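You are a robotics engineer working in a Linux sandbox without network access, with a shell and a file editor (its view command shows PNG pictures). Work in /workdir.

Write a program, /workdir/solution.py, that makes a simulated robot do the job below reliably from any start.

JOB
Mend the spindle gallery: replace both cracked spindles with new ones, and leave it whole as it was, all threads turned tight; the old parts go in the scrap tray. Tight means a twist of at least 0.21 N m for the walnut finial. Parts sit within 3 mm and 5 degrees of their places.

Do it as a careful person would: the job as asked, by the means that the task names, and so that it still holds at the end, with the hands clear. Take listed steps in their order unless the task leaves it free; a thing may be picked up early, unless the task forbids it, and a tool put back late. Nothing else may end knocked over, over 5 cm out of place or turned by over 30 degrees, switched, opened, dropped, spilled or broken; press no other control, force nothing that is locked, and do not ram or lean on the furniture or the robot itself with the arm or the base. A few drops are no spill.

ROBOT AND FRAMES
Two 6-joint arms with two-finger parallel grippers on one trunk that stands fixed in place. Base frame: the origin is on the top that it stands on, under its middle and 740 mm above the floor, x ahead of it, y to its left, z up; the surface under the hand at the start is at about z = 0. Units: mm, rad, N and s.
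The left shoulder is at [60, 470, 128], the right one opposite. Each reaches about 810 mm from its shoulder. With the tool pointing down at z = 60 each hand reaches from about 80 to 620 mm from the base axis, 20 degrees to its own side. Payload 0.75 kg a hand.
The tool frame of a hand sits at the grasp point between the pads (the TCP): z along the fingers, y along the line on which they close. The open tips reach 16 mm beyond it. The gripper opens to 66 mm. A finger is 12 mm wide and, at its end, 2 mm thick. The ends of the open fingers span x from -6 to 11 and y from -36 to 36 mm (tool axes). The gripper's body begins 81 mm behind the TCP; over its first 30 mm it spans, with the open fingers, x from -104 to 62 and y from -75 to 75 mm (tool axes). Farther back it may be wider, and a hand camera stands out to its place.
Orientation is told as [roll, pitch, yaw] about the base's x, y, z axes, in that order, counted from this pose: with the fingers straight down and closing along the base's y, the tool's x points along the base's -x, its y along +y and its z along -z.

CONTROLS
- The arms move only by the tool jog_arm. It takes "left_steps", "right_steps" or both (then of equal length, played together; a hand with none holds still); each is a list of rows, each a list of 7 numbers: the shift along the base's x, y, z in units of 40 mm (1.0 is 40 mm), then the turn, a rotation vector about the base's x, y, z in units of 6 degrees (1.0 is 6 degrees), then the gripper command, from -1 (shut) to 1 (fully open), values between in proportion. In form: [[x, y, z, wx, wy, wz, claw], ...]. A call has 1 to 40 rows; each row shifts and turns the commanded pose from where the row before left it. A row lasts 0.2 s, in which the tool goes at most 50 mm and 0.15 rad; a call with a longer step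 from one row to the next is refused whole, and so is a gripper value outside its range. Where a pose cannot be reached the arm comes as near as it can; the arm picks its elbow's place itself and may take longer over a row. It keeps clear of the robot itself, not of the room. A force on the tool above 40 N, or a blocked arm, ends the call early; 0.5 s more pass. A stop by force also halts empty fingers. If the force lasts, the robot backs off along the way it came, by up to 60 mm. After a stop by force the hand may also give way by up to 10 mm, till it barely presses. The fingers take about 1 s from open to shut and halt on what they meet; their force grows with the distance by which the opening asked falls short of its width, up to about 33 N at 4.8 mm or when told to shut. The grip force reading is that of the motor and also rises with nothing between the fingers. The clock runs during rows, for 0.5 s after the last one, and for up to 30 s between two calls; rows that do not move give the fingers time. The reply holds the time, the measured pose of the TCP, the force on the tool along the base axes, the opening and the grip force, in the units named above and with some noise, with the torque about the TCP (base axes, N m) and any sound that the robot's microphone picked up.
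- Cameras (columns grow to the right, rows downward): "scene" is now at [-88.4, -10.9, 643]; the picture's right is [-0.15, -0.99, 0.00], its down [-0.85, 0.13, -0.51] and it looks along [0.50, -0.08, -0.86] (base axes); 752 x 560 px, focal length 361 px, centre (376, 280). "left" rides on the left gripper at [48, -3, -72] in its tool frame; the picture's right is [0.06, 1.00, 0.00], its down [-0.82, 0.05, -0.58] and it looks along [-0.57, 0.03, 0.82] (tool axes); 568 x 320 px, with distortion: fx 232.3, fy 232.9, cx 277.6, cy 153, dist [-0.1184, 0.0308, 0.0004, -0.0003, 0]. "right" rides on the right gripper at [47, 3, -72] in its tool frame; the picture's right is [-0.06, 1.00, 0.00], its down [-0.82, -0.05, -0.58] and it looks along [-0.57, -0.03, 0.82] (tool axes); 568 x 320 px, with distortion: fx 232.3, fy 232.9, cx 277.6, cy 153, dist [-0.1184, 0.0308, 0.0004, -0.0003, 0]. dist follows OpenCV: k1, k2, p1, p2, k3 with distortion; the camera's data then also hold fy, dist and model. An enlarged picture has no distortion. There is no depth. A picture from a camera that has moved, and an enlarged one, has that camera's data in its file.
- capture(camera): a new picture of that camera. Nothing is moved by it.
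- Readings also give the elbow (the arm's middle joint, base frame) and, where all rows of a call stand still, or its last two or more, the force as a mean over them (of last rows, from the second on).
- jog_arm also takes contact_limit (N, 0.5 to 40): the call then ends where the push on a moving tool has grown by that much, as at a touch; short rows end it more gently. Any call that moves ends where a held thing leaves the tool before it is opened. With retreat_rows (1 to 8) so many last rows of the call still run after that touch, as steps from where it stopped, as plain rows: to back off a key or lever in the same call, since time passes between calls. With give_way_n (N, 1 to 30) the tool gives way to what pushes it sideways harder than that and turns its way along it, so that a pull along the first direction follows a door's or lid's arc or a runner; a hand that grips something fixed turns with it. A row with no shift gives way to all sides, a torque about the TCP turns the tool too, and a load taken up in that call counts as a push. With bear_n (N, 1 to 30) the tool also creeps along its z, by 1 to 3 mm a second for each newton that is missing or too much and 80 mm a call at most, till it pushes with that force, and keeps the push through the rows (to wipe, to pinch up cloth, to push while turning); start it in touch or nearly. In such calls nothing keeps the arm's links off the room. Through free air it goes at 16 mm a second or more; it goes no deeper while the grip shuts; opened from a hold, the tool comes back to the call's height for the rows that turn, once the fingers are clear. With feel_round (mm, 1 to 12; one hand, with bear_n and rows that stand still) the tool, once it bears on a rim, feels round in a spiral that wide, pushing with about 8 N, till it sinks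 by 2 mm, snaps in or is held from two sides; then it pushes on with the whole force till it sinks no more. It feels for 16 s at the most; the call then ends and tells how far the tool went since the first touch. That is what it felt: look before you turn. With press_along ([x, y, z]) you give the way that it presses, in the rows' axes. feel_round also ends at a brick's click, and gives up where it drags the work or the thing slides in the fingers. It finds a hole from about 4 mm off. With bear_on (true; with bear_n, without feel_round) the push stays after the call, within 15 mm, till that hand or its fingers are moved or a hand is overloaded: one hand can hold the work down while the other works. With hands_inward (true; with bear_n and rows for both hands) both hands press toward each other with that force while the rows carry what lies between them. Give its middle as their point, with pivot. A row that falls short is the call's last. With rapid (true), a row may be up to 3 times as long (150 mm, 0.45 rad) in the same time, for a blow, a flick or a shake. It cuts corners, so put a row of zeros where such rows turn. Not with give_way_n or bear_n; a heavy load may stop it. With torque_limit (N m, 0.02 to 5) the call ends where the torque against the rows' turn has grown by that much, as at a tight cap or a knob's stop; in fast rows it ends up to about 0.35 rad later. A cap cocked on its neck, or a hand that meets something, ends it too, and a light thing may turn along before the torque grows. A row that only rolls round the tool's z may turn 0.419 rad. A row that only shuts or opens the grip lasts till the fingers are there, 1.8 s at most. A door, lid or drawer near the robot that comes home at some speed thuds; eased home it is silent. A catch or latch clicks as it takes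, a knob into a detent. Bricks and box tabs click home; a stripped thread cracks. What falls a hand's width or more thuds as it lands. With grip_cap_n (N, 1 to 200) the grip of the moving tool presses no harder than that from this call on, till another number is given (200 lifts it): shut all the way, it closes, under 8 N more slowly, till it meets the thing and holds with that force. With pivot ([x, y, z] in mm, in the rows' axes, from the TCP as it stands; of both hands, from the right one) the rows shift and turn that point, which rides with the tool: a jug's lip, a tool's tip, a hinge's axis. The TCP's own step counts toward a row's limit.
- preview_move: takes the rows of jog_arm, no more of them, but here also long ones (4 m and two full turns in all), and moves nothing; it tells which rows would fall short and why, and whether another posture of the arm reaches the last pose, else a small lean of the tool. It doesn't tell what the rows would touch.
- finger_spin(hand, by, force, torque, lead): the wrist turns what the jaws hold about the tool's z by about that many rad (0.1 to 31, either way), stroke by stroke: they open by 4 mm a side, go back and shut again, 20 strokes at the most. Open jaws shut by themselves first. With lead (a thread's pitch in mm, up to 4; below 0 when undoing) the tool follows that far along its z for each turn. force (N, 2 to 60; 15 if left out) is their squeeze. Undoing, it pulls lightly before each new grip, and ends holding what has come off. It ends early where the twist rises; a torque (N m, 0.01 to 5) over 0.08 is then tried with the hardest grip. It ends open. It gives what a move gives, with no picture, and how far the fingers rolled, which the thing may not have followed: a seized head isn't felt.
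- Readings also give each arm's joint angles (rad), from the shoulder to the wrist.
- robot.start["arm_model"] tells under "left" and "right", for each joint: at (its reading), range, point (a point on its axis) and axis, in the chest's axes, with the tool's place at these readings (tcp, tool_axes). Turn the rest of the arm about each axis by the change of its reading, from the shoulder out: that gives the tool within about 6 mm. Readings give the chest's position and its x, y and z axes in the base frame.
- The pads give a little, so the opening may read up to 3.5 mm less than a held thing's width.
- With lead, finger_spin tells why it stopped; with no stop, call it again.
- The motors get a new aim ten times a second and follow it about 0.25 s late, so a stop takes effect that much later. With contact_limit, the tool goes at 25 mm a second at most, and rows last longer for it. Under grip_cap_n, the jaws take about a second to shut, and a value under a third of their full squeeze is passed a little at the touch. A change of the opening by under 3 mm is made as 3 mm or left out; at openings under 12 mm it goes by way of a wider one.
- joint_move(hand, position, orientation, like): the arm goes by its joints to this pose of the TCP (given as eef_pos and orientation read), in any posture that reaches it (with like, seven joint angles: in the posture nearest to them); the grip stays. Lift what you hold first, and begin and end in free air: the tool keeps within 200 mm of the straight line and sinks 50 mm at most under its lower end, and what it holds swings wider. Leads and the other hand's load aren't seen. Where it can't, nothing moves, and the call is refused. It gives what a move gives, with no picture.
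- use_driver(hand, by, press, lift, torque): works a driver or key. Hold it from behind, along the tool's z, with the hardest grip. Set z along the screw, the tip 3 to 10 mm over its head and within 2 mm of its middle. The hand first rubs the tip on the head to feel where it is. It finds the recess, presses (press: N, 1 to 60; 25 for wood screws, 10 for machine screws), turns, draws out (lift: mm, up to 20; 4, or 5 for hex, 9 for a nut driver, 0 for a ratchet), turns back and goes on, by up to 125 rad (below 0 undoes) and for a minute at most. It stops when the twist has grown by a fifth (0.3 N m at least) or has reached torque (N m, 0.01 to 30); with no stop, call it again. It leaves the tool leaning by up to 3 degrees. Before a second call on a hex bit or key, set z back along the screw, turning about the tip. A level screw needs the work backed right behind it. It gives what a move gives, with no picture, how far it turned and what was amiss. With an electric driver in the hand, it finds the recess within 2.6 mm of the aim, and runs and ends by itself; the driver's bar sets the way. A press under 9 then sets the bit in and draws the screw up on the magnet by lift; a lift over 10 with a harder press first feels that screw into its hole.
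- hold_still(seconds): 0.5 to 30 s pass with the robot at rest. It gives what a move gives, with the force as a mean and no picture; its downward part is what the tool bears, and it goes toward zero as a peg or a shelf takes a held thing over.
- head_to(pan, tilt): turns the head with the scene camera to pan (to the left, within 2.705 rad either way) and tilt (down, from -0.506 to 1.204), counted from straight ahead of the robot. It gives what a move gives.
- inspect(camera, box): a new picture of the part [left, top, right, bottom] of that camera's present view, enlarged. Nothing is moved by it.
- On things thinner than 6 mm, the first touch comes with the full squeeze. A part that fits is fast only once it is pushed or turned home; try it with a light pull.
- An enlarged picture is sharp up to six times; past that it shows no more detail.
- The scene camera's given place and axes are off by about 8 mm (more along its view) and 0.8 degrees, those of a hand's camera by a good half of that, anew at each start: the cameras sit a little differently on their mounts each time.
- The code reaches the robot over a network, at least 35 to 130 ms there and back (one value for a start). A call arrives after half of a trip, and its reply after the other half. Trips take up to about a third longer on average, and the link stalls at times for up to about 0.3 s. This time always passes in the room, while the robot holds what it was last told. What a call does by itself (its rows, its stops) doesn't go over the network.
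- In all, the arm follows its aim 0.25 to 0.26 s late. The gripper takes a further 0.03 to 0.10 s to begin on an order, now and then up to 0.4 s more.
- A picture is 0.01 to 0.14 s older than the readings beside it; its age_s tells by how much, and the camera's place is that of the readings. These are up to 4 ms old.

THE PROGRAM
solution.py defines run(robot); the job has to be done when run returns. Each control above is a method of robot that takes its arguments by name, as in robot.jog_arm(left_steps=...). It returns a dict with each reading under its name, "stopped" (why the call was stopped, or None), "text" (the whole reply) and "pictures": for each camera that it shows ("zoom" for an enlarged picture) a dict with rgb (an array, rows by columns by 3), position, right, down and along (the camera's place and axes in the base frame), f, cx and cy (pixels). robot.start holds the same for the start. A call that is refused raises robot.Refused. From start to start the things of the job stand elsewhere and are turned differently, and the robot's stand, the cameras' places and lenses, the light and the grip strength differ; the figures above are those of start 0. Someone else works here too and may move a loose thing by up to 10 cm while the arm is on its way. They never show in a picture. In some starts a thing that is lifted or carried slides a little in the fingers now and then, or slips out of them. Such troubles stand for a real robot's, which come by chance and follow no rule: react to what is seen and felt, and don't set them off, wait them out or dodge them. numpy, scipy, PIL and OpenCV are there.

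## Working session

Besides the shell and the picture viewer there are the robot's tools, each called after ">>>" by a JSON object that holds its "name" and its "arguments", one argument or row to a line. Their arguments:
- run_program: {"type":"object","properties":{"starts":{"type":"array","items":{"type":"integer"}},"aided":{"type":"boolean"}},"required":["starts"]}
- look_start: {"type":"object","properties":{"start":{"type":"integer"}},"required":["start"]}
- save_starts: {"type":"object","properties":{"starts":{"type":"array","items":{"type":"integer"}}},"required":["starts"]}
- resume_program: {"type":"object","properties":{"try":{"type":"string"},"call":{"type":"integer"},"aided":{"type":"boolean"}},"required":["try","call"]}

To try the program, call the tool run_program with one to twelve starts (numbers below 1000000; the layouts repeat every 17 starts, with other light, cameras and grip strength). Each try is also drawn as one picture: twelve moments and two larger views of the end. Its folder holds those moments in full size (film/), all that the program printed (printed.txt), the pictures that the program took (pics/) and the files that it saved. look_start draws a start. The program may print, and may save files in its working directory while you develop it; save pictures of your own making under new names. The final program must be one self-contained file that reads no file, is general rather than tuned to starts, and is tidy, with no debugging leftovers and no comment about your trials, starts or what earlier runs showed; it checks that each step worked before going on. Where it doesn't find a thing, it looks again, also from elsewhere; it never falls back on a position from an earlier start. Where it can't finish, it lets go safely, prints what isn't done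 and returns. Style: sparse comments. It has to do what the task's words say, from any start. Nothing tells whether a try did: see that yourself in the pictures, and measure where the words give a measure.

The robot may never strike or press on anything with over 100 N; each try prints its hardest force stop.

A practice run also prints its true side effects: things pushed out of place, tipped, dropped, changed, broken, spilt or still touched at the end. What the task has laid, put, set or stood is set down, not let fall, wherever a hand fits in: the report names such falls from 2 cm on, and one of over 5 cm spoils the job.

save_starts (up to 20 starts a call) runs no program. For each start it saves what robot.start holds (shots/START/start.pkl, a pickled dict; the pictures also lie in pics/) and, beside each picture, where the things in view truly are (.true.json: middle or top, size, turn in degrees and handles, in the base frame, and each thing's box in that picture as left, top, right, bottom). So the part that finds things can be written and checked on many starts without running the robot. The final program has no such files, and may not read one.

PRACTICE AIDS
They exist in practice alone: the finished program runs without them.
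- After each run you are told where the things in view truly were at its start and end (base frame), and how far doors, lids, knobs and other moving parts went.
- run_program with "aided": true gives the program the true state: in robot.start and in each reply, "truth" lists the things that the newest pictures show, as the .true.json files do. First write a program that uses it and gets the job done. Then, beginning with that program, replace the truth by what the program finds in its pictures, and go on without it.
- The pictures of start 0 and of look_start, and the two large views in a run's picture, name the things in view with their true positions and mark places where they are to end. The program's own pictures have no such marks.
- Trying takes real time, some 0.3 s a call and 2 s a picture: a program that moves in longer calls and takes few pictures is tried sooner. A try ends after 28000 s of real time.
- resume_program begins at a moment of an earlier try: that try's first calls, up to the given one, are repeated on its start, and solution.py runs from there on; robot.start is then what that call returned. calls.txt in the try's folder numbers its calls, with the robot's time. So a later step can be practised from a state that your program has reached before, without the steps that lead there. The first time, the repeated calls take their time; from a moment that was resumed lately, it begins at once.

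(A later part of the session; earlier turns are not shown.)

```bash
cd /workdir && cat src/f_job.py
```

```text
# ---------------------------------------------------------------- the job

FINIAL_GRIP, RAIL_GRIP, COLLAR_GRIP = 22.5, 19.0, 104.0
LEANS = [a * DEG for a in (0, 10, 20, 30, -10)]
ROLL_LIMIT = 2.85
PITCH, SURELY_ON, THREAD_LENGTH = 1.25, 6.9, 7.5
TIGHT = 0.37  # N m as the motors read it, friction included
MOST_STEPS, MOST_TROUBLES = 90, 8


class Repair(Handler):
    def __init__(self, robot):
        super().__init__(robot)
        self.cracked, self.spares, self.stud_arm = [], [], self.left
        self.home = np.eye(4)
        self.in_doubt, self.calibrated, self.tight, self.done = True, False, False, False
        for arm in self.arms:
            self.find_fingers(arm, robot.start["pictures"][arm.side])

    # ------------------------------------------------------------ what is where

    def back_off(self, arm):
        """Take the hand up and out of the way, with what it still holds."""
        for part in self.held(arm):
            if arm.width < 3:
                part.attach(None)
                self.belief.fix(part)
                arm.load = 0.0
                say("LOST", part.name, part.at, arm.hand.at)  #D
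        if self.held(arm):
            self.unthread(arm)
        elif arm.claw == -1:
            arm.press(0)
            arm.grip(arm.width + 20)
        if not self.held(arm) and self.clearance(arm, arm.q) < 20:
            arm.move(arm.hand.T @ pose(-UP * 45), step=5.0, learn=False)
        if arm.hand.at[2] < 250:
            self.lift(arm, 270 - arm.hand.at[2])

    def take_stock(self):
        """Clear the hands away and see afresh where everything is."""
        arms = sorted(self.arms, key=lambda a: len(self.held(a)))
        for arm in arms:
            self.back_off(arm)
        self.park(*arms)
        self.overview()
        before = self.base.T
        for thing in [self.base, self.holder, self.tray, self.leaflet] + [p for p in self.parts if p.parent is None]:
            found = self.locate(thing)
            if not found and thing in self.cracked:  # the gallery can be mended without it
                self.parts.remove(thing)
            elif not found and thing is not self.leaflet:
                raise Trouble(f"the {thing.name} is nowhere to be seen")
            if thing is self.base and np.linalg.norm(thing.at - before[:3, 3]) > 25:
                self.home = thing.T @ inv(before) @ self.home
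        for part in self.strays:
            self.settle_stray(part)
        for arm in self.arms:
            for part in self.held(arm):
                self.check_hold(arm, part, 5, 12)
        self.in_doubt = False

    def settle_stray(self, part):
        """A part that has come to rest in its right place needs no picking up."""
        at = apply(inv(self.base.world), part.at) - UP * RAIL_TOP
        inside = apply(inv(self.tray.world), apply(part.world, surface(part)))
        if part is self.finial and np.linalg.norm(at - UP * 6) < 6:
            part.attach(self.base, self.base.world @ pose(UP * (RAIL_TOP + at[2])))
            self.belief.reset(part, spread(0, 0, 0, 1.5))
            self.forget(part)
        elif part in self.cracked and (np.abs(inside.mean(0)) < [60, 90, 30]).all() and inside[:, 2].max() < 45:
            part.attach(self.tray)
            self.belief.reset(part, flat(3, 2))
            self.forget(part)

    def gallery_box(self):
        return apply(self.base.world, grid((-160, 160), (-50, 50), (0, 180)))

    def survey(self):
        """Measure the gallery, and find the two new spindles in their holder."""
        self.fit([self.view(around=self.gallery_box())], self.group(self.base))
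        spares = [Node("spindle", pose((x, y, HOLDER_TOP - TENON)), SPINDLE, self.holder) for x, y in HOLDER_SLOTS]
        for view in self.views_of(apply(self.holder.world, grid((-100, 100), (-50, 50), (0, 130)))):
            self.fit([view], [self.holder])
            shares = {}
            for spare in spares:
                outline = Outline(view, [spare])
                offset, clear = outline.search(view.project(outline.placed(outline.P)), 2.0)
                shares[spare] = ((np.abs(offset) < 2.0) & (clear > 0.25)).sum() / max(40, len(offset))
            print("   spares", np.array(list(shares.values())))  #D
            best = sorted(spares, key=shares.get)[-2:]
            if shares[best[0]] > 0.55:
                break
        else:
            raise Trouble("there are no two new spindles to be seen")
        self.spares, self.parts = best, self.parts + best
        self.fit([view], self.group(self.holder))
        self.stud_arm = max(self.arms, key=lambda a: self.upright_reach(a, self.base.at))

    def calibrate(self):
        """Measure the joint errors of each free arm afresh, on the whole gallery."""
        self.calibrated = True
        for arm in (self.other(self.stud_arm), self.stud_arm):
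            if not self.held(arm) and self.hover(self.gallery_box(), 250, arms=[arm]):
                saved = self.belief.save()
                arm.hand.nudge(-arm.error)
                self.belief.reset(arm.hand, JOINT_DOUBT)
                if not self.look(arm, self.base):
                    self.belief.restore(saved)

    def find_cracked(self):
        """The two spindles that are greyer than the others."""
        for view in self.views_of(self.gallery_box()):
            self.fit([view], self.group(self.base))
            warmth = {}
            for spindle in self.spindles.values():
                P = apply(spindle.world, grid((-3, 0, 3), (-3, 0, 3), np.arange(30, 112, 6.0)))
                uv = view.project(P)
                seen = view.sees(uv) & ~hidden(P, view.camera.at, [t for t in self.group(self.base) if t is not spindle])
                if seen.sum() > 10:
                    r, _, b = view.read(view.smooth, uv[seen]).T + 4
                    warmth[spindle] = np.median(np.log(r / b))
            print("   warmth", np.array(list(warmth.values())))  #D
            order = sorted(warmth, key=warmth.get)
            if len(order) > 3 and np.argmax(np.diff([warmth[s] for s in order])) == 1:
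                self.cracked = order[:2]
                for spindle in self.cracked:
                    spindle.colour = "weathered"
                return
        raise Trouble("the cracked spindles cannot be told from the sound ones")

    def check_result(self):
        for view in self.views_of(self.gallery_box()):
            fit = self.fit([view], self.group(self.base))
            if fit and all(fit.agrees(part) for part in self.group(self.base)):
                self.done = True
                return self.park(*self.arms)
        raise Trouble("the gallery does not look whole")

    # ------------------------------------------------------------ the gallery

    def upright_reach(self, arm, p):
        """By how many mm the arm can work upright over the place p."""
        out = (p - arm.shoulder)[..., :2]
        reach = np.linalg.norm(out, axis=-1)
        inward = np.arccos(out[..., 0] / reach) - arm.error[0]
        return np.minimum(np.minimum(533 - reach, reach - 230), (INWARD_LIMIT - 0.015 - inward) * reach)

    def spare_reach(self, arm, shift=0.0):
        """By how many mm the work on a gallery shifted that way is within reach, with this arm at the stud."""
        slots = [x for x in SLOTS if self.spindles[x] in self.cracked and not self.swapped()]
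        return np.min([self.upright_reach(arm, self.base.at + shift)] +
                      [self.upright_reach(self.left, self.slot(x) + shift) + 110 for x in slots], axis=0)

    def carry_gallery(self, arm, shift, swing=0.0):
        """Take the whole gallery by its finial, or else its stud, and set it down a little further on."""
        base = self.base
        top, size = (UP * (RAIL_TOP + FINIAL_GRIP), 33) if self.finial.parent is base else (UP * (STUD_TOP + 8), 8)

        def grasp(yaw, lean):
            return grasp_at(base.at + top, yaw, lean, 8 * np.sin(lean))

        options = ((yaw, lean * DEG) for lean in (0, 8, 16, 24, 32) for yaw in turns(arm.azimuth(base.at))
                   if arm.spare(shifted(grasp(yaw + swing, lean * DEG), shift + UP * 25)) > 8)
        option = self.choose(arm, options, grasp, size + 22, [self.finial, base], 25, 1.5)
        self.reach_for(arm, base, lambda: grasp(*option), size + 22)
        self.shut_on(arm, base, size)
        start = arm.hand.T
        end = shifted(about(base.at, UP * swing) @ start, shift)
        try:
            arm.load = WEIGHT[base.name]
            arm.move(shifted(start, UP * 10), step=2.0, learn=False)
            arm.move(shifted(end, UP * 10), step=4.0, learn=False)
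            arm.move(end, step=1.5, learn=False)
        finally:
            arm.load = 0.0
            moved = arm.hand.T @ inv(start) @ shifted(base.T, top)
            base.T = pose(moved[:3, 3] * [1, 1, 0], yaw=yaw_of(moved))
            self.belief.loosen(base, flat(4, 3))
        arm.move(shifted(end, -UP * 2), step=1.5, learn=False)
        arm.grip(size + 25)
        self.lift(arm, 45)
        self.find(arm, base)
        print("   carried", shift, base.at, yaw_of(base.T) / DEG)  #D

    def free_shifts(self, shifts, swing=0.0):
        """Those of these shifts that take the gallery past everything else."""
        room = room_map([t for t in self.placed if t is not self.base], 3)
        outline = np.vstack([grid(np.linspace(-150, 150, 16), (-22, 22), [0.0]), grid((-126, -98, 98, 126), (-48, 48), [0.0])])
        gaps = [on_map(room, apply(self.base.world @ pose(yaw=k * swing), outline) + k * shifts[:, None]).min(1)
                for k in (0, 0.25, 0.5, 0.75, 1)]
        return shifts[np.min(gaps, axis=0) >= np.minimum(20, gaps[0] - 2)]

    def bring_within_reach(self):
        shifts = self.free_shifts(grid(np.arange(-160, 161, 5.0), np.arange(-160, 161, 5.0), [0.0]))
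        arms = self.arms if self.finial.parent is self.base else [self.stud_arm]
        ways = [(shift, arm) for arm in arms for shift in shifts[self.spare_reach(arm, shifts) > 25]]
        if not ways:
            raise Trouble("the gallery cannot be brought within reach")
        shift, self.stud_arm = min(ways, key=lambda way: np.linalg.norm(way[0]))
        if shift.any():
            self.carry_gallery(self.stud_arm, shift)

    def way_home(self):
        return self.home[:3, 3] - self.base.at, wrap(yaw_of(self.home) - yaw_of(self.base.T))

    def put_back(self):
        shift, swing = self.way_home()
        shifts = self.free_shifts(shift * np.linspace(0.85, 0.25, 7)[:, None], swing)
        if not len(shifts):
            raise Trouble("the gallery's way back is not free")
        self.carry_gallery(self.stud_arm, shifts[0], swing)

    # ------------------------------------------------------------ the finial

    def finial_grasp(self, arm, twist, offset=0.0):
        T = tool_pose(self.finial.at + UP * FINIAL_GRIP, arm.azimuth(self.finial.at))
        q = arm.solve(T)
        if q is None:
            raise OutOfReach("the finial is out of reach")
        return T @ pose(yaw=twist - arm.spin * q[5]) @ pose([-offset, 0, 0])

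    def finial_height(self):
        return apply(inv(self.base.world), self.finial.at)[2] - RAIL_TOP

    def regrip(self, arm, twist, offset=0.0):
        """Take the finial on its stud afresh, with the wrist at this angle."""
        if np.linalg.norm(arm.hand.at - self.finial.at - UP * FINIAL_GRIP) > 12:
            self.reach_for(arm, self.finial, lambda: self.finial_grasp(arm, 0.0, offset), 55)
        elif arm.claw == -1:
            arm.press(0)
            arm.grip(52)
        if abs(twist - arm.twist) > 0.05:
            arm.roll(twist - arm.twist, 0.4)
        self.belief.loosen(self.finial, spread(0, 0, 0, 0.1))
        self.belief.loosen(self.base, flat(1.0, 1.0))
        self.settle(arm, self.finial, lambda: self.finial_grasp(arm, twist, offset), 0.8)
        self.shut_on(arm, self.finial, 33)

    def stroke(self, arm, angle, step, torque, force=3.5):
        """Turn the finial on its stud, bearing down so that the gallery stays put."""
        arm.press(force)
        before = arm.twist
        angle = np.clip(angle, -37 * step, 37 * step)  # one call, as each call takes the twist it starts with for zero
        stopped = arm.roll(angle, step, torque_limit=torque)
        self.finial.T = shifted(self.finial.T, UP * PITCH * (before - arm.twist) / (2 * np.pi))
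        print("   stroke %.2f" % self.finial_height(), self.base.at, "%.1f" % (yaw_of(self.base.T) / DEG), arm.torque, "%.2f" % arm.twist)  #D
        return stopped

    def comes_off(self, arm):
        """Pull a little, and see whether the finial leaves the gallery behind."""
        finial, base = self.finial, self.base
        arm.press(0)
        self.belief.loosen(finial, spread(0, 0, 0, 0.5))
        self.belief.loosen(base, flat(1.0, 1.0))
        self.find(arm, base)
        before, start, saved = self.finial_height(), arm.hand.T, self.belief.save()
        self.own(arm, finial)
        self.lift(arm, 8)
        rise = arm.hand.at[2] - start[2, 3]
        base.T = shifted(base.T, UP * rise / 2)
        self.belief.loosen(base, spread(1, 0.5, 1, 4))
        self.belief.loosen(finial, spread(0, 0, 0, 2))
        seen = self.look(arm, base)
        print("   pull", before, self.finial_height(), rise, base.at)  #D
        if seen and self.finial_height() > before + 3 and base.at[2] < 2:
            base.T = pose(base.at * [1, 1, 0], yaw=yaw_of(base.T))
            self.belief.reset(base, flat(1.5, 0.5))
            return True
        arm.load = 0.0
        arm.move(shifted(start, -UP * 4), step=2.0, learn=False)
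        self.belief.restore(saved)
        return False

    def unscrew(self):
        arm = self.stud_arm
        self.regrip(arm, 0.0, PAD_MIDDLE)
        self.stroke(arm, -1.0, 0.05, 0.6, 5)
        for _ in range(16):
            self.regrip(arm, ROLL_LIMIT)
            height = self.finial_height()
            last = height > SURELY_ON - 0.3
            angle = ROLL_LIMIT + arm.twist
            self.stroke(arm, -(angle if last else min(angle, (SURELY_ON - height) / PITCH * 2 * np.pi)), 0.3, 0.2)
            if last and self.comes_off(arm):
                return self.lift(arm, 20)
        raise Trouble("the finial does not come off")

    def set_finial_aside(self, arm):
        """Stand it on the bench, leaving room for the handrail."""
        rail, user, reserved = self.rail, self.stud_arm, []
        if rail.parent is self.base and not self.swapped():
            reserved = [Node(rail.name, self.spot_for(user, rail, inv(grasp_at(UP * RAIL_GRIP, 0.0)), user), RAIL)]
        self.put_aside(arm, self.finial, user, reserved)

    def lower_in(self, arm, part, seat, over, top, watch, depth=5.0, then=None):
        """Lower a held part past the height at which it meets its seat. over(h) holds it h above the seat."""
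        lead = np.zeros(3)

        def offset():
            return part.at - apply(self.base.world, seat)

        def inside():
< truncated lines 306-416 >
...30, 60 * np.sign(apply(inv(self.base.world), arm.shoulder)[1])), 20))
        self.belief.loosen(rail, in_fingers(rail, 2, 1.5, 0.3))
        self.find(arm, self.base)
        if not self.well_held(rail):
            return
        arm.move(self.above(arm, over(30), 12), over(33))
        for top in (STUD_TOP - RAIL_SEAT, TENON):
            self.lower_in(arm, rail, UP * RAIL_SEAT, over, top, watch, 6)
        self.push_home(arm, rail, pose(UP * RAIL_SEAT, yaw=end), over, watch)
        truth(self.robot, "base", "handrail")  #D

    def push_home(self, arm, part, seat, over, watch):
        """Bring a part that has entered its seat all the way down, see that it is, and let go."""
        for force in (4, 8, 14):
            arm.move(over(-2), step=1.5, learn=False)
            arm.press(force)
            self.belief.loosen(part, in_fingers(part, 0.7, 0.7))
            watch()
            off = inv(self.base.world @ seat) @ part.world
            print("   home", part.name, off[:3, 3], tilt_of(off) / DEG)  #D
            if off[2, 3] < 2.2 and tilt_of(off) < (1.2 if part is self.rail else 4) * DEG:
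                self.let_go(arm, part, OPENING[part.name], self.base, seat)
                return self.lift(arm, 45)
        self.misfits += 1
        raise Trouble(f"the {part.name} does not go all the way down")

    # ------------------------------------------------------------ the spindles

    def slot(self, x):
        return apply(self.base.world, [x, 0, BASE_TOP - TENON])

    def empty_slots(self):
        filled = [p.T[0, 3] for p in self.parts if p.name == "spindle" and p.parent is self.base]
        return [x for x in SLOTS if x not in filled]

    def aslant_first(self, options):
        """Options that begin with a yaw; those go first from which the camera sees past the neighbouring spindles."""
        return sorted(options, key=lambda o: abs(wrap(o[0] - yaw_of(self.base.T), np.pi)) < 28 * DEG)

    def collar_grasp(self, foot, part, leans=LEANS):
        """The yaw and lean with which the left hand holds a spindle that stands there."""
        p = foot + UP * COLLAR_GRIP
        options = self.aslant_first([(yaw, lean) for lean in leans for yaw in turns(self.left.azimuth(p), 10)])
        return self.choose(self.left, options, lambda *o: grasp_at(p, *o), 36, [part], 30, 8)

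    def pull(self, part, leans=LEANS):
        yaw, lean = self.collar_grasp(part.at, part, leans)
        self.take(self.left, part, grasp_at(UP * COLLAR_GRIP, yaw - yaw_of(part.world), lean), 18)

    def take_spare(self):
        """Take a new spindle with a lean that also suits the slot it is meant for."""
        part, leans = next(s for s in self.spares if s.parent is self.holder), list(LEANS)
        while True:
            _, lean = self.collar_grasp(self.slot(self.empty_slots()[0]), part, leans)
            with contextlib.suppress(OutOfReach):
                self.collar_grasp(part.at, part, [lean])
                break
            leans.remove(lean)
        self.pull(part, [lean])

    def scrap(self, part):
        arm, tray = self.right, self.tray

        def lying(across, end, height):
            T = tray.world @ pose([across, 0, 13.5 + height], yaw=end) @ LYING @ pose(-middle(part))
            return min((T @ pose(yaw=a) @ inv(part.T) for a in turns(0, 2)), key=lean_of)

        def free(*option):
            P = apply(lying(*option) @ part.T, surface(part))
            return all(thing.distance(P).min() > 1 for thing in self.group(tray))

        ends = sorted((-np.pi / 2, np.pi / 2), key=lambda a: abs(wrap(tool_yaw(lying(0, a, 0)) - arm.azimuth(tray.at))))
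        places = itertools.product((0, 10, 20), (0, 0.4, -0.4), (-17, 17, -28, 28, 0), ends)
        options = ((x, end + swing, height) for height, swing, x, end in places if free(x, end + swing, height))
        self.park(self.left)
        across, end, height = self.choose(arm, options, lying, 27, [part], 25, 3)
        self.travel(arm, lying(across, end, height + 80))
        self.belief.loosen(part, in_fingers(part, 2, 3))
        self.find(arm, tray)
        arm.home(lying(across, end, height + 16), 1.5)
        self.find(arm, tray)
        arm.move(lying(across, end, height + 2), step=2.0, learn=False)
        print("   down", apply(inv(tray.world), apply(part.world, middle(part))))  #D
        self.let_go(arm, part, 27, tray, inv(tray.world) @ part.world)
        self.belief.loosen(part, spread(8, 0, 5, 1.5))
        self.lift(arm, 60)
        if not self.look(arm, part):
            part.attach(None)
            raise Trouble("the spindle is not to be seen in the tray")

    def insert(self, part):
        arm, x = self.left, self.empty_slots()[0]
        self.park(self.right)
        yaw, = self.choose(arm, self.aslant_first([(y,) for y in turns(arm.azimuth(self.slot(x)), 5)]),
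                           lambda y: upright_at(part.T, self.slot(x), y), 36, [part], 30, 8)

        def over(height):
            return upright_at(part.T, self.slot(x) + UP * height, yaw)

        def watch():
            around = apply(part.world, grid((-45, 45), (-45, 45), (0, 20)))
            self.find(arm, self.base, around, [self.view(around=np.vstack([around, around + UP * 70]))])

        self.travel(arm, self.above(arm, over(TENON), 130))
        self.belief.loosen(part, in_fingers(part, 3, 3))
        self.find(arm, self.base, more=[self.view(around=self.surroundings(part))])
        arm.move(self.above(arm, over(TENON), 115), self.above(arm, over(TENON), 35))
        watch()
        arm.move(over(TENON + 15), over(TENON + 5))
        seat = pose([x, 0, BASE_TOP - TENON])
        self.lower_in(arm, part, seat[:3, 3], over, TENON, watch, 6)
        self.push_home(arm, part, seat, over, watch)

    # ------------------------------------------------------------ parts that lie or are held the wrong way

    def grasps(self, arm, part):
        """Ways for an arm to hold a part: a rank (0 suits its next use), the tool's pose in its frame, its width."""
        mine = arm is self.stud_arm
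        if part is self.finial:
            return [(3 * (not mine) + abs(lean) / 30, tool_pose(middle(part), yaw, lean * DEG) @ pose(-UP * 6), 33)
                    for lean in (0, 10, -10, 20, -20, 32, -32, 52, -52, 70, -70, 90) for yaw in turns()]
        if part is self.rail:
            faces = zip((0, 4, 8, 4) if mine else (8, 0, 4, 0), range(4), (32, 18, 32, 18))
            return [(rank + abs(abs(x) - (0 if mine else 60)) / 60 + abs(lean) / 30 + 0.3 * second * mine,
                     rolled(part, k * np.pi / 2) @ grasp_at((x, 0, 9), end, lean * DEG, 11), size)
                    for rank, k, size in faces for x in (0, 60, -60, 105, -105)
                    for second, end in enumerate(self.rail_ends(arm)) for lean in (0, 18, -18, 34)]
        ranks = {54: 2, 101.5: 1} if arm is self.left else {54: 0, 101.5: 1}
        kinds = [(rank + abs(slant) / 20, height, (90 + slant) * DEG * side, 7.5) for height, rank in ranks.items()
                 for slant in (0, 18, -18, 33, -33) for side in ((1, -1) if height > 54 else (1,))]
        if arm is self.left:
            kinds.append((0, COLLAR_GRIP, self.collar_grasp(self.slot(self.empty_slots()[0]), part)[1], 0))
        return [(rank, rolled(part, end) @ grasp_at(UP * height, yaw, lean, short), 18)
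                for rank, height, lean, short in kinds for end in (0, np.pi) for yaw in turns()]

    def pick_up(self, part):
        ways, tips = {arm: [] for arm in self.arms}, np.vstack(hand_parts(OPENING[part.name])[:2])
        for arm in self.arms:
            for rank, G, size in self.grasps(arm, part):
                T = part.world @ G
                sunk = max(0.0, 1 - apply(T, tips)[:, 2].min())
                if lean_of(T) < 42 * DEG and abs(T[2, 1]) < 0.3 and sunk < 4:
                    cost = rank + 0.5 * lean_of(T) + 3 * abs(T[2, 1]) + 0.05 * abs(wrap(tool_yaw(T) - arm.azimuth(part.at)))
                    ways[arm].append((cost, G @ pose(-UP * sunk / np.cos(lean_of(T))), size))
            ways[arm].sort(key=lambda way: way[0])
        for arm in sorted((arm for arm in self.arms if ways[arm]), key=lambda arm: ways[arm][0][0]):
            try:
                _, G, size = self.choose(arm, ways[arm], lambda _, G, size: part.world @ G, OPENING[part.name], [part], 25, 6)
            except OutOfReach:
                continue
            say("   pick", arm.side, part.name, G[:3, 3], G[:3, 2], "lean %.0f" % (lean_of(part.world @ G) / DEG))  #D
            return self.take(arm, part, G, size)
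        self.make_room(part)

    def make_room(self, part):
        """Move the gallery away from a part that neither hand can get at."""
        at, base = apply(part.world, middle(part)), self.base
        shifts = self.free_shifts(np.array([size * heading(a) for size in (0, 30, 45, 60) for a in turns()]))
        shifts = shifts[self.upright_reach(self.stud_arm, base.at + shifts) > -30]
        gaps = base.distance(at - shifts)
        P = apply(part.world, surface(part))
        rides = P[:, 2].min() > 4 and base.distance(P).min() < 25
        if rides or not base.distance(at[None])[0] + 10 < gaps.max(initial=0) < 190:
            raise Trouble(f"neither hand can get at the {part.name}")
        say("   make room", shifts[gaps.argmax()], base.distance(at[None]), gaps.max())  #D
        self.carry_gallery(self.stud_arm, shifts[gaps.argmax()])
        self.in_doubt = True

    def pass_on(self, arm, part):
        self.hand_over(arm, part, self.grasps(self.other(arm), part))

    # ------------------------------------------------------------ the order of work

    def swapped(self):
        gone = [s.parent is self.tray or s not in self.parts for s in self.cracked]
        return bool(gone) and all(gone) and not self.empty_slots()

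    def well_held(self, part):
        """Whether the finial or the handrail sits straight enough in the fingers to go on the stud."""
        tool, (lean, offset) = inv(part.T), (6, 4) if part is self.finial else (12, 20)
        print("   held", part.name, "%.1f" % (lean_of(tool) / DEG), tool[:3, 3])  #D
        return lean_of(tool) < lean * DEG and np.hypot(*tool[:2, 3]) < offset

    def step_with(self, arm, part):
        """What is to be done with a part in this hand."""
        if self.badly_held is part:
            return self.pass_on, arm, part
        from_above, fits = lean_of(inv(part.T)) < 50 * DEG, self.misfits < 2
        due = fits and self.swapped() and arm is self.stud_arm and self.spare_reach(arm) > 0 and self.well_held(part)
        if part is self.finial:
            return (self.start_thread if due and self.rail.parent is self.base else self.set_finial_aside), arm
        if part is self.rail and arm is self.stud_arm and from_above:
            return (self.seat_rail, arm) if due else (self.put_aside, arm, part, arm)
        if part in self.spares and arm is self.left and from_above and fits:
            return self.insert, part
        if part in self.cracked and arm is self.right:
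            return self.scrap, part
        return self.pass_on, arm, part

    def next_step(self):
        """What is to be done next, as a method and its arguments."""
        base, rail, finial = self.base, self.rail, self.finial
        if self.in_doubt or not self.spares:
            return (self.take_stock if self.in_doubt else self.survey),
        if not self.calibrated:
            return self.calibrate,
        for arm in self.arms:
            for part in self.held(arm):
                return self.step_with(arm, part)
        if self.strays:
            return self.pick_up, self.strays[0]
        if self.tight:
            shift, swing = self.way_home()
            return (self.put_back if np.linalg.norm(shift) > 30 or abs(swing) > 15 * DEG else self.check_result),
        if self.spare_reach(self.stud_arm) < (13 if finial.parent is base and not self.cracked else 0):
            return self.bring_within_reach,
        if not self.swapped():
            if finial.parent is base:
                return self.unscrew,
            if rail.parent is base:
                return self.take_rail,
            if not self.cracked:
                return self.find_cracked,
            old = [s for s in self.cracked if s.parent is base]
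            return (self.pull, old[0]) if old else (self.take_spare,)
        if rail.parent is not base:
            return self.take_rail,
        return (self.screw_down,) if finial.parent is base else (self.pick_up, finial)

    def undone(self):
        old = sum(s.parent is not self.tray for s in self.cracked) if self.cracked else 2
        points = {f"{old} cracked spindle(s) not in the scrap tray": old,
                  "new spindles not in the gallery": not self.spares or any(s.parent is not self.base for s in self.spares),
                  "handrail not on the gallery": self.rail.parent is not self.base,
                  "finial not screwed tight": not self.tight,
                  "gallery not seen whole and in its place": not self.done}
        return [point for point, is_open in points.items() if is_open]

    def give_up(self):
        """Put down what the hands hold, and take them away."""
        for arm in self.arms:
                self.back_off(arm)
                for part in self.held(arm):
                    self.put_aside(arm, part, arm)
                for part in self.held(arm):
                    arm.touch_down(arm.hand.at[2])
                    self.let_go(arm, part, OPEN_WIDTH, None, part.world)
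                self.back_off(arm)
                self.park(arm)
        print("Not done:", "; ".join(self.undone()))

    def work(self):
        """Go step by step; after any trouble, see afresh how things stand and go on from there."""
        troubles = []
        for _ in range(MOST_STEPS):
            self.chosen = []
            try:
                step, *arguments = self.next_step()
                print("STEP", step.__name__, self.robot.n)  #D
                checkpoint(self, "%03d_%s" % (self.robot.n, step.__name__))  #D
                step(*arguments)
            except Exception as trouble:
                print("Trouble:", trouble)
                say("TROUBLE", self.robot.n, step.__name__, repr(trouble))  #D
                print(traceback.format_exc())  #D
                self.in_doubt, self.shunned = True, self.shunned + self.chosen
                self.calibrated &= str(trouble) not in troubles
                troubles.append(str(trouble))
                if isinstance(trouble, OutOfReach):
                    self.badly_held = next((part for arm in self.arms for part in self.held(arm)), None)
            if self.done or len(troubles) > MOST_TROUBLES:
                break
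        if self.undone():
            say("GIVING UP", self.undone())  #D
            self.give_up()


def run(robot):
    Repair(robot).work()
```

```bash
cd /workdir && sed -n 300,420p src/f_job.py
```

```text
        lead = np.zeros(3)

        def offset():
            return part.at - apply(self.base.world, seat)

        def inside():
            self.belief.loosen(part, in_fingers(part, 0.5, 0.7, 0.2))
            watch()
            print("   lower", part.name, top, attempt, before, offset(), "tilt %.1f" % (tilt_of(part.world) / DEG))  #D
            return offset()[2] < top - max(1.8, np.hypot(*offset()[:2]))

        for attempt in range(8):
            for _ in range(3):
                arm.home(shifted(over(top + 2.5), lead), 0.45)
                watch()
                if np.hypot(*(offset() - lead)[:2]) < 0.6 and abs(offset()[2] - top - 2.5) < 1.5:
                    break
            before = offset()  #D
            arm.move(shifted(over(top - depth), lead), step=1.2, learn=False)
            entered, miss = inside(), offset() * [1, 1, 0]
            if then and (entered or np.linalg.norm(miss) < 1.8):
                then(attempt)
                entered = inside()
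            if entered:
                return
            lead = lead - 0.6 * miss if np.linalg.norm(miss - lead) > 1 else 1.3 * heading(2.4 * attempt)
            lead = lead / max(1, np.linalg.norm(lead) / 2.5)
            self.unthread(arm)
            arm.move(shifted(arm.hand.T, UP * 4), step=2.0, learn=False)
        self.misfits += 1
        raise Trouble(f"the {part.name} does not go in")

    def unthread(self, arm):
        """Turn back a held finial that may have caught the thread."""
        stud = apply(self.base.world, UP * STUD_TOP)
        if self.finial in self.held(arm) and np.linalg.norm(self.finial.at - stud) < 8 and arm.twist > 0:
            arm.press(0)
            if arm.roll(-ROLL_LIMIT - arm.twist, 0.153, torque_limit=0.14):  # at the thread's start it takes the gallery along
                self.belief.loosen(self.base, flat(1, 8))
                self.lift(arm, 8)
                arm.roll(-ROLL_LIMIT - arm.twist, 0.2, torque_limit=0.14)

    def start_thread(self, arm):
        part = self.finial

        def over(height):
            p = apply(self.base.world, UP * (RAIL_TOP + height))
            q = arm.solve(upright_at(part.T, p, arm.azimuth(p)))
            if q is None:
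                raise OutOfReach("the stud is out of reach")
            return upright_at(part.T, p, arm.azimuth(p) + ROLL_LIMIT + arm.spin * q[5])

        def first_turn(attempt):
            arm.press(min(4.0 + 2 * attempt, 9))
            arm.roll(ROLL_LIMIT - arm.twist, 0.2, torque_limit=0.2)

        self.park(self.other(arm))
        self.travel(arm, self.above(arm, over(10) @ pose([-30, 0, 0]), 40))
        self.belief.loosen(part, in_fingers(part, 1.5, 2))
        self.find(arm, self.base)
        if not self.well_held(part):
            return
        arm.move(self.above(arm, over(10), 15), over(16))
        self.lower_in(arm, part, UP * RAIL_TOP, over, STUD_TOP - RAIL_TOP, lambda: self.find(arm, self.base), 5, first_turn)
        truth(self.robot, "base", "finial")  #D
        height = THREAD_LENGTH - PITCH * (arm.twist + ROLL_LIMIT) / (2 * np.pi)
        self.disown(arm, part, self.base, pose(UP * (RAIL_TOP + height)))
        self.belief.loosen(part, spread(0, 0, 0, 0.4))

    def screw_down(self):
        arm = self.stud_arm
        for _ in range(14):
            self.regrip(arm, -ROLL_LIMIT)
            stopped = self.stroke(arm, ROLL_LIMIT - arm.twist, 0.25 if self.finial_height() > 2 else 0.1, 0.13)
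            if stopped and self.finial_height() < 1.5 and self.tighten(arm):
                self.tight = True
                return self.lift(arm, 45)
        raise Trouble("the finial does not come tight")

    def tighten(self, arm):
        """Turn on in small steps till the wrist feels the wanted twist, and open the fingers under that load."""
        self.regrip(arm, 0.0, PAD_MIDDLE)
        arm.press(5)
        for _ in range(40):
            arm.roll(0.04, 0.04)
            print("   twist %.2f" % arm.twist, arm.torque, arm.width)  #D
            if arm.torque[2] > TIGHT:
                arm.grip(60)
                arm.press(0)
                return True
        return False

    # ------------------------------------------------------------ the handrail

    def rail_ends(self, arm):
        """The two ways round to hold the handrail; first the one that spares the wrist at the gallery."""
        return sorted((0, np.pi), key=lambda a: abs(wrap(yaw_of(self.base.T) + a - arm.azimuth(self.base.at))))

    def take_rail(self):
        arm, rail = self.stud_arm, self.rail
        G, = self.choose(arm, [(grasp_at(UP * RAIL_GRIP, a),) for a in self.rail_ends(arm)], lambda G: rail.world @ G, 55,
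                         self.group(rail.chain()[-1]))
        self.take(arm, rail, G, 32)

    def seat_rail(self, arm):
        rail = self.rail

        def over(height, aside=0.0):
            return self.base.world @ pose([0, aside, RAIL_SEAT + height], yaw=end) @ inv(rail.T)

        def watch():
            self.belief.loosen(self.base, flat(0.5, 0.2))
            self.find(arm, self.base, more=[self.view(around=self.gallery_box())])

        end = np.pi * (abs(wrap(tool_yaw(self.base.world @ inv(rail.T)) - arm.azimuth(self.base.at))) > 2.7)
        self.park(self.other(arm))
        self.travel(arm, self.above(arm, over(30, 60 * np.sign(apply(inv(self.base.world), arm.shoulder)[1])), 20))
        self.belief.loosen(rail, in_fingers(rail, 2, 1.5, 0.3))
        self.find(arm, self.base)
        if not self.well_held(rail):
            return
```

```bash
cd /workdir && cat src/d2_seek.py src/d_find.py
```

```text
# ---------------------------------------------------------------- finding

LYING = pose(R=turn([0, np.pi / 2, 0]))
QUARTERS = np.array([(200, 250, 0), (200, -250, 0), (420, 150, 0), (420, -150, 0)], float)


class Finder(Bench):
    """Measuring things where they should be, and searching for them where they are not."""

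    def __init__(self, robot):
        super().__init__(robot)
        self.first = self.plain = self.news = None
        self.bare = 0

    def overview(self):
        """A picture of the whole bench, with what has changed since the first one and what has been seen bare."""
        self.plain = self.view()
        self.first = self.first or self.plain
        self.news = self.plain.changed(self.first)
        self.bare = np.maximum(self.bare, 255 * self.plain.tint("grey")).astype(np.uint8)

    def look(self, arm, thing, zoom=None, more=()):
        """Measure a thing, and what the hand holds, with the hand's camera."""
        views = [self.view(arm)] + ([] if zoom is None else [self.view(arm, zoom)]) + list(more)
        return self.measure(arm, thing, views)

    def measure(self, arm, thing, views):
        """Fit a thing and what the hand holds with more and more slack; keep the fit that finds most of both."""
        root, held = thing.chain()[-1], self.held(arm)
        things = [t for t in self.group(root) if t.shapes and t not in held] + held
        wanted = [[thing] if thing is self.tray else self.group(thing)] + [[part] for part in held if part is not thing]
        start, best, most = self.belief.save(), None, 0
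        for slack in (0, 4, 9):
            if root in self.placed:
                self.belief.loosen(root, flat(0.3 + slack, 0.1 + slack / 2))
            if slack:
                self.belief.loosen(arm.hand, np.eye(6) * 0.006 ** 2)
                for part in things:
                    if part in held:
                        self.belief.loosen(part, in_fingers(part, slack, 1.2 * slack, 0.5))
                    elif part.parent is self.tray:
                        self.belief.loosen(part, flat(slack, slack / 2))
            fit = self.fit(views, things, 0.5, tries=2 if best else 5)
            fit and print("   agree", slack, *["%s %d/%.2f" % (t.name[:4], *fit.support(t)) for t in [thing] + held])  #D
            if fit and all(fit.agrees(*group) for group in wanted):
                found = np.prod([fit.support(*group)[0] + 5 for group in wanted])
                if found > 1.1 * most:
                    best, most = self.belief.save(), found
                    self.last = None if QUIET[0] else (slack, fit)  #D
                if all(fit.agrees(*group, least=0.75) for group in wanted):
                    break
            self.belief.restore(start)
        self.belief.restore(best or start)
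        return best is not None

    def find(self, arm, thing, zoom=None, more=()):
        if not self.look(arm, thing, zoom, more):
            raise Trouble(f"the {thing.name} is not where it was")

    def check_hold(self, arm, part, shift, tilt):
        """Measure how a part sits in the fingers, from the hand and from the side."""
        self.belief.loosen(part, in_fingers(part, shift, tilt, 0.5))
        self.find(arm, part, more=[self.view(around=self.surroundings(part))])

    def surroundings(self, part):
        return (apply(part.world, surface(part))[:, None] + grid((-25, 25), (-25, 25), [0.0])).reshape(-1, 3)

    def hover(self, P, height, swing=0.0, arms=None):
        """Bring a hand's camera to where it sees most of these points from that high. Gives the arm."""
        target = P.mean(0)
        things = [t for t in self.things() if t.distance(target[None])[0] > 0 and t is not self.stand]

        def tool(arm, yaw, lean):
            T = tool_pose([0, 0, 0], yaw, lean)
            C = T @ arm.lens
            return shifted(T, target - C[:3, 3] + C[:3, 2] * height / C[2, 2])

        def unseen(option):
            C = tool(*option) @ option[0].lens
            uv = option[0].whole.pixel(apply(inv(C), P))
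            return round(4 * (hidden(P, C[:3, 3], things) | ~option[0].whole.sees(uv, 25)).mean())

        def elbow_in_front(option):
            q = option[0].solve(tool(*option))
            return q is not None and q[1] > -BACKWARD_LIMIT

        for arm in arms or sorted(self.arms, key=lambda a: np.linalg.norm(a.shoulder - target) + 100 * len(self.held(a))):
            options = [(arm, yaw, lean * DEG) for yaw in turns(arm.azimuth(target) + swing, 30) for lean in (-15, 0, 15)]
            with contextlib.suppress(OutOfReach):
                option = self.choose(arm, filter(elbow_in_front, sorted(options, key=unseen)), tool, OPEN_WIDTH, (), 0, 30)
                self.park(self.other(arm))
                self.travel(arm, tool(*option))
                if not self.held(arm):
                    arm.grip(OPEN_WIDTH)
                return arm
        return None

    def views_of(self, P):
        """Pictures of some points: from the scene camera, then from a hand on ever new sides."""
        self.park(*self.arms)
        yield self.view(around=P)
        for swing in (0.0, 1.5, -1.5):
            if arm := self.hover(P, 320, swing):
                yield self.view(arm)

    def may_be_new(self, P):
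        """Whether the scene camera sees a change at these points since the work began, or cannot tell."""
        uv = self.plain.project(P)
        return (self.plain.read(self.news, uv) > 0.5) | ~self.plain.sees(uv) | hidden(P, self.eye.at, self.things()[1:])

    def guesses(self, thing, view, centres):
        """Poses in which a view may show a thing that stands on the bench, or a part that has fallen."""
        yaws = yaw_of(thing.T) + np.arange(-90, 90, 180 if thing is self.finial else 4) * DEG
        tint = view.tint(thing.colour)
        if thing is self.leaflet:
            centres, yaws = grid(np.arange(380, 760, 8.0), np.arange(-250, 250, 8.0), [0.0]), np.arange(-135, -45, 3) * DEG
        if thing not in self.parts:
            top = (300, 32, RAIL_TOP) if self.rail.parent is thing else (300, 44, BASE_TOP)
            patch = {self.base: rectangle(*top), self.holder: rectangle(184, 96, HOLDER_TOP),
                     self.tray: rectangle(130, 190, 30), self.leaflet: LEAFLET_FACE}[thing]
            return sweep(view, patch, tint, [(yaw, centres, centres[:, 2]) for yaw in yaws])
        rests = {"handrail": [((300, 32, 18), pose()), ((300, 18, 32), rolled(self.rail, np.pi / 2))],
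                 "spindle": [((96, 15, 9.5), LYING)], "finial": [((28, 28, 16.5), pose())]}[thing.name]
        heights, places = height_map([t for t in self.things() if t is not thing]), []
        centres = centres[view.sees(view.project(centres), -100)]
        for yaw in yaws:
            c, slope = resting(heights, centres, yaw, rests[0][0][0] * (thing is not self.finial))
            keep = c[:, 2] < 150
            keep[keep] = self.may_be_new(c[keep] + 12 * UP)
            places.append((yaw, c[keep], slope[keep]))
        poses = [T @ on_bench(thing, rest) for size, rest in rests for T in sweep(view, rectangle(*size), tint, places, 8)]
        return [way for T in poses[:4] for way in self.ways_up(thing, T)] if thing is self.finial else poses

    def ways_up(self, part, T):
        """The poses of a part that look much like this one."""
        if part is self.finial:
            ways = [pose()] + [pose(yaw=a) @ LYING for a in turns(0, 45)]
            return [shifted(way, apply(T, middle(part))) @ pose(-middle(part)) for way in ways]
        return [T @ rolled(part, k * np.pi / 2) for k in range(4 if part is self.rail else 1)]

    def slack(self, thing):
        """How far a thing may be from a guess at its pose. A fallen part may lie on another one, or lean on it."""
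        if thing not in self.parts:
            return flat(12, 4)
        return spread(8, 0, 15, 8) if thing is self.finial else spread(8, 6, 4, 8)

    def unexplained(self, view, thing):
        return view.without([t for t in self.things() if thing not in t.chain() and t is not self.stand])

    def examine(self, part):
        """Look at a stray part from close by, and settle which way up it lies. Tells whether it is there."""
        arm = self.hover(apply(part.world, surface(part)), 270 if part is self.rail else 190)
        views = [self.unexplained(self.view(a, self.surroundings(part)), part) for a in [arm] * bool(arm) + [None]]
        return self.best_fit(part, views, self.ways_up(part, part.T), self.slack(part) / 3)

    def still_there(self, thing, view):
        saved = self.belief.save()
        self.belief.loosen(thing, flat(4, 2))
        fit = self.fit([view], self.group(thing), 0.7 if thing is self.tray else 0.8)
        if fit and fit.agrees(thing):
            return True
        self.belief.restore(saved)
        return False

    def locate(self, thing):
        """Find a loose thing: where it was, else near there, else anywhere on the bench. Tells whether it did."""
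        last, known, small = thing.T, thing in self.placed, thing in self.parts
        centres = grid(np.arange(20, 640, 5.0), np.arange(-470, 470, 5.0), [0.0])
        centres = centres[np.min([np.linalg.norm(centres - arm.shoulder, axis=1) for arm in self.arms], axis=0) < 680]
        views = [] if small else [self.plain]
        if thing is not self.leaflet:
            square = grid((-170, 170), (-170, 170), [0.0])
            places = [thing.at * [1, 1, 0]] * (known or small) + list(QUARTERS)
            views = itertools.chain(views, *(self.views_of(p + square) for p in places))
        for view in views:
            thing.T = last
            if known and self.still_there(thing, view):
                return True
            if thing is self.tray:
                self.parts = [p for p in self.parts if p.parent is not thing]
            view = self.unexplained(view, thing)
            fallen = [shifted(last, -UP * h) for h in np.arange(0, last[2, 3] + 8, 15.0)] * (known or small)
            if self.best_fit(thing, [view], fallen + self.guesses(thing, view, centres), self.slack(thing)):
                self.forget(thing)
                self.placed = self.placed + [thing]
                say("   located", thing.name, last[:3, 3], thing.at, "%.0f %.0f" % (yaw_of(last) / DEG, yaw_of(thing.T) / DEG)) if known or small else None  #D
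                if not small or self.examine(thing):
                    self.strays = self.strays + [thing] * small
                    return True
                self.forget(thing)
                known = False
                centres = centres[np.linalg.norm((centres - apply(thing.T, middle(thing)))[:, :2], axis=1) > 25]
        thing.T = last
        return False


# ---------------------------------------------------------------- the bench

class Bench:
    """What stands where, kept up to date by the cameras; and the arms' ways between those things."""

    def __init__(self, robot):
        self.robot, self.belief = robot, Belief()
        self.arms = self.left, self.right = [Arm(robot, side, self.belief) for side in ("left", "right")]
        self.head = Node("head")
        self.eye = Node("scene camera", parent=self.head)
        self.belief.loosen(self.eye, spread(9, 0.9, 0.9))
        self.stand = Node("stand", shapes=STAND)
        self.base = Node("gallery", shapes=BASE)
        self.rail = Node("handrail", pose(UP * RAIL_SEAT), RAIL, self.base)
        self.finial = Node("finial", pose(UP * RAIL_TOP), FINIAL, self.base, "walnut")
        self.spindles = {x: Node("spindle", pose((x, 0, BASE_TOP - TENON)), SPINDLE, self.base) for x in SLOTS}
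        self.holder, self.tray = Node("holder", shapes=HOLDER), Node("scrap tray", shapes=TRAY, colour="red")
        self.leaflet = Node("leaflet", shapes=LEAFLET, colour="pale")
        self.parts = [self.rail, self.finial, *self.spindles.values()]
        self.placed, self.strays = [self.stand], []
        self.chosen, self.shunned = [], []
        self.badly_held, self.misfits = None, 0

    def group(self, thing):
        """The thing with all that rides on it."""
        return [thing] + [p for p in self.parts if thing in p.chain()[1:]]

    def things(self):
        known = self.placed + [arm.hand for arm in self.arms]
        return self.placed + [p for p in self.parts if p.chain()[-1] in known and p not in self.placed]

    def forget(self, thing):
        self.placed, self.strays = ([t for t in things if t is not thing] for things in (self.placed, self.strays))

    def other(self, arm):
        return self.left if arm is self.right else self.right

    def held(self, arm):
        return [p for p in self.parts if p.parent is arm.hand]

    # ------------------------------------------------------------ seeing

    def view(self, arm=None, around=None):
        """A picture from this hand's camera, or else the scene camera; enlarged around some points."""
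        name, camera = (arm.side, arm.camera) if arm else ("scene", self.eye)
        if around is not None:
            whole = arm.whole if arm else self.whole
            uv = whole.project(around)
            low, high = np.clip(uv.min(0), 0, whole.size), np.clip(uv.max(0), 0, whole.size)
            half = whole.size / 2 * np.clip(((high - low) / whole.size).max(), 1 / 6, 1)
            centre = np.clip((low + high) / 2, half, whole.size - half)
            box = [int(v) for v in np.r_[centre - half, centre + half].round()]
            pic = self.robot.inspect(camera=name, box=box)["pictures"]["zoom"]
        else:
            pic = self.robot.capture(camera=name)["pictures"][name]
        view = View(pic, camera)
        if around is None and not arm:
            self.head.T, self.whole = camera_pose(pic), view
        for other in self.arms:
            if other is not arm:
                held = np.vstack([np.zeros((0, 3))] + [apply(part.world, surface(part)) for part in self.held(other)])
                for body in other.parts():
                    view.cover(body, held)
        for side in (1, -1) if arm else ():
            near, far = (view.project(apply(arm.hand.T, finger_corners(arm.width, side, n))) for n in (38, 60))
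            out = unit(view.project(apply(arm.hand.T, [0, 60 * side, -10])) - view.project(apply(arm.hand.T, [0, 0, -10])))
            down = unit(far[4] - near[3])
            view.blind |= view.region(np.vstack([near[0] + 3000 * out + 600 * down, near[:4], far[4], far[4] + 3000 * down]))
        return view

    def fit(self, views, things, least=0.6, tries=1):
        """Fit the things to the views; undo it, and give None, unless that share of their edges is found.

        A search over many pixels can end on the wrong edges, so the best of several tries is kept.
        """
        start = self.belief.save()
        best, state, most = None, start, 20
        for _ in range(tries):
            self.belief.restore(start)
            fit = Fit(self.belief, views, things, [t for t in self.things() if t is not self.stand])
            count, share = fit.support()
            if count >= most and share >= least:
                best, state, most = fit, self.belief.save(), count
            if fit.width < 8 or share > 0.85:
                break
        self.belief.restore(state)
        return best

    def find_fingers(self, arm, pic):
        """Measure where the hand's camera sits, from the fingertips in its picture."""
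        arm.whole = View(pic, arm.camera)
        tips = Node("fingers", None, [Wire(finger_corners(arm.width, side)) for side in (1, -1)], arm.hand)
        return self.fit([arm.whole], [tips], 0.8)

    def best_fit(self, thing, views, poses, cov, least=0.6):
        """Try a loose thing in each of these poses, and keep the one that the views bear out best, if any."""
        start, old = self.belief.save(), thing.T
        best, best_score = None, 0.0
        for T in poses:
            for _ in range(2):  # again from the place found, so that a poor guess does not bend the camera's pose
                thing.T = T
                self.belief.reset(thing, hinged(cov, -T[:3, :3] @ middle(thing)) if thing in self.parts else cov)
                fit = self.fit(views, self.group(thing), least)
                if not fit:
                    break
                found, uv, T = self.belief.save(), views[0].project(thing.at), thing.T
                self.belief.restore(start)
                T = pose(views[0].on_plane(uv, T[2, 3])[0], T[:3, :3])
            if fit:
                count, share = fit.support()
                whole = sum(len(Outline(view, self.group(thing)).P) for view in views)
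                print("     guess", thing.name, thing.at, "%d %.2f %d" % (count, share, whole))  #D
                if count > 0.4 * whole and 2 * count - count / share > best_score:
                    best, best_score = found, 2 * count - count / share
                if count > 0.85 * whole and thing not in self.parts:
                    break
        self.belief.restore(start)
        thing.T = old
        if best:
            self.belief.restore(best)
        return best is not None

    # ------------------------------------------------------------ moving

    def clearance(self, arm, q, width=None, ignore=(), other_arm=None):
        """Least distance of the arm, and of what it holds, from the bench and the things."""
        held = [top for part in self.held(arm) for top in self.group(part)]
        T = arm.forward(q + arm.error) @ inv(arm.hand.T)
        *parts, upper = [apply(T @ p.world, surface(p)) for p in held if p not in ignore] + arm.parts(q, width)
        P = np.vstack(parts + [upper])
        gap = P[:, 2].min() + (10 if ignore else 0)
        if other_arm is not None:
            gap = min(gap, cdist(P, other_arm).min() - 10)
        for thing in self.things():
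            if thing not in held and thing not in ignore:
                close = np.linalg.norm(P - thing.at, axis=1) < radius(thing) + min(gap, 60)
                near = P[:-len(upper)] if thing is self.stand else P[close]
                gap = min(gap, thing.distance(near).min(initial=np.inf))
        return min(gap, 60.0)

    def choose(self, arm, options, tool, width, ignore, rise=25.0, enough=10.0):
        """The first option whose tool pose is well within reach, has room and has not failed; else the next best."""
        best, best_score = None, 0.0
        for option in options:
            T = tool(*option)
            q = arm.solve(T)
            spare = 0.0 if q is None or abs(q[5]) > 2.8 else min(arm.spare(T), arm.spare(shifted(T, UP * rise)))
            room = self.clearance(arm, q, width, ignore) if spare > max(4, 24 * best_score) else 0.0
            failed = any(np.linalg.norm(T[:3, 3] - S[:3, 3]) < 12 and np.trace(T[:3, :3].T @ S[:3, :3]) > 2.85
                         for S in self.shunned)
            score = min(room / enough, spare / 24, 1.0) * (0.5 if failed else 1.0)
            if room > 1 and score > best_score:
                best, best_score = option, score
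            if best_score == 1:
                break
        if best is None:
            raise OutOfReach(f"the {arm.side} hand has no room or no reach there")
        self.chosen.append(tool(*best))
        return best

    def above(self, arm, T, height):
        """T raised by this height, leaning as much as the reach needs."""
        out = heading(arm.azimuth(T[:3, 3]))
        foot = ([(T @ part.T)[:3, 3] for part in self.held(arm)] + [T[:3, 3]])[0]
        for lean in np.arange(0, 40, 3) * DEG:
            for axis in (np.cross(out, UP), out, -out):
                high = shifted(about(foot, axis * lean) @ T, UP * height)
                if arm.spare(high) > 8:
                    return high
        raise OutOfReach(f"the {arm.side} hand cannot get above {T[:3, 3].round()}")

    def lift(self, arm, height):
        steps = [shifted(arm.hand.T, UP * min(height, 28))]
        if height > 28:
            try:
                steps.append(self.above(arm, arm.hand.T, height))
            except OutOfReach:
                steps.append(shifted(arm.hand.T, UP * height))
        arm.move(*steps, step=3.0 if height < 50 else 6.0, learn=False)

    def route_gap(self, arm, route):
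        """By how much a route through these joint readings keeps the wanted distance, or fails to."""
        path = np.vstack([np.linspace(a, b, int((np.abs(b - a) / [0.03, 0.03, 0.04, 0.08, 0.08, 0.12]).max()) + 2)
                          for a, b in zip(route, route[1:])])
        far = [np.abs(path - q) @ [400, 400, 300, 100, 150, 50] for q in (route[0], route[-1])]
        other = np.vstack(self.other(arm).parts())
        ends = [self.clearance(arm, q, other_arm=other) for q in (route[0], route[-1])]
        wanted = np.minimum(30, np.minimum(*(e - 2 + 0.15 * d for e, d in zip(ends, far))))
        worst = np.inf
        for i in RANDOM.permutation(len(path)):
            worst = min(worst, self.clearance(arm, path[i], other_arm=other) - wanted[i])
            if worst < -15:
                break
        return worst

    def travel(self, arm, T):
        """Take the hand to a pose in free air, over whatever is in the way."""
        goal = arm.solve(T)
        if goal is None:
            raise OutOfReach(f"the {arm.side} hand cannot reach {T[:3, 3].round()}")
        best, best_gap = None, -np.inf
        for n in range(60):
            route = [arm.q, goal]
            if n:
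                rise = 0.12 * n if n < 4 else RANDOM.uniform(0.05, 0.6)
                vias = [q + [0, -rise, 0.45 * rise, 0, 0, 0] + (n >= 4) * RANDOM.normal(0, 0.12, 6) for q in route]
                for via, end in zip(vias, route):
                    backward = max(0.0, min(-BACKWARD_LIMIT, end[1]) - via[1])
                    via[[1, 2, 5]] = via[1] + backward, via[2] - backward, end[5]
                if min(arm.margin(q) for q in vias) < min(0, arm.margin(arm.q)):
                    continue
                route = [arm.q, *vias, goal]
            gap = self.route_gap(arm, route)
            if gap > best_gap:
                best, best_gap = route, gap
            if gap >= 0:
                break
        if best_gap < -15:
            raise OutOfReach(f"the {arm.side} hand has no free way to {T[:3, 3].round()}")
        stopped = arm.swing(*best[1:])
        if stopped:
            raise (OutOfReach if "reach" in stopped else Trouble)(f"the {arm.side} arm was stopped on its way: {stopped}")
        arm.anchor()

    def park(self, *arms):
        for arm in arms:
            side = np.sign(arm.shoulder[1])
            T = tool_pose([320, 430 * side, 320], -0.2 * side)
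            if np.linalg.norm(arm.hand.at - T[:3, 3]) > 30:
                self.travel(arm, T)
```

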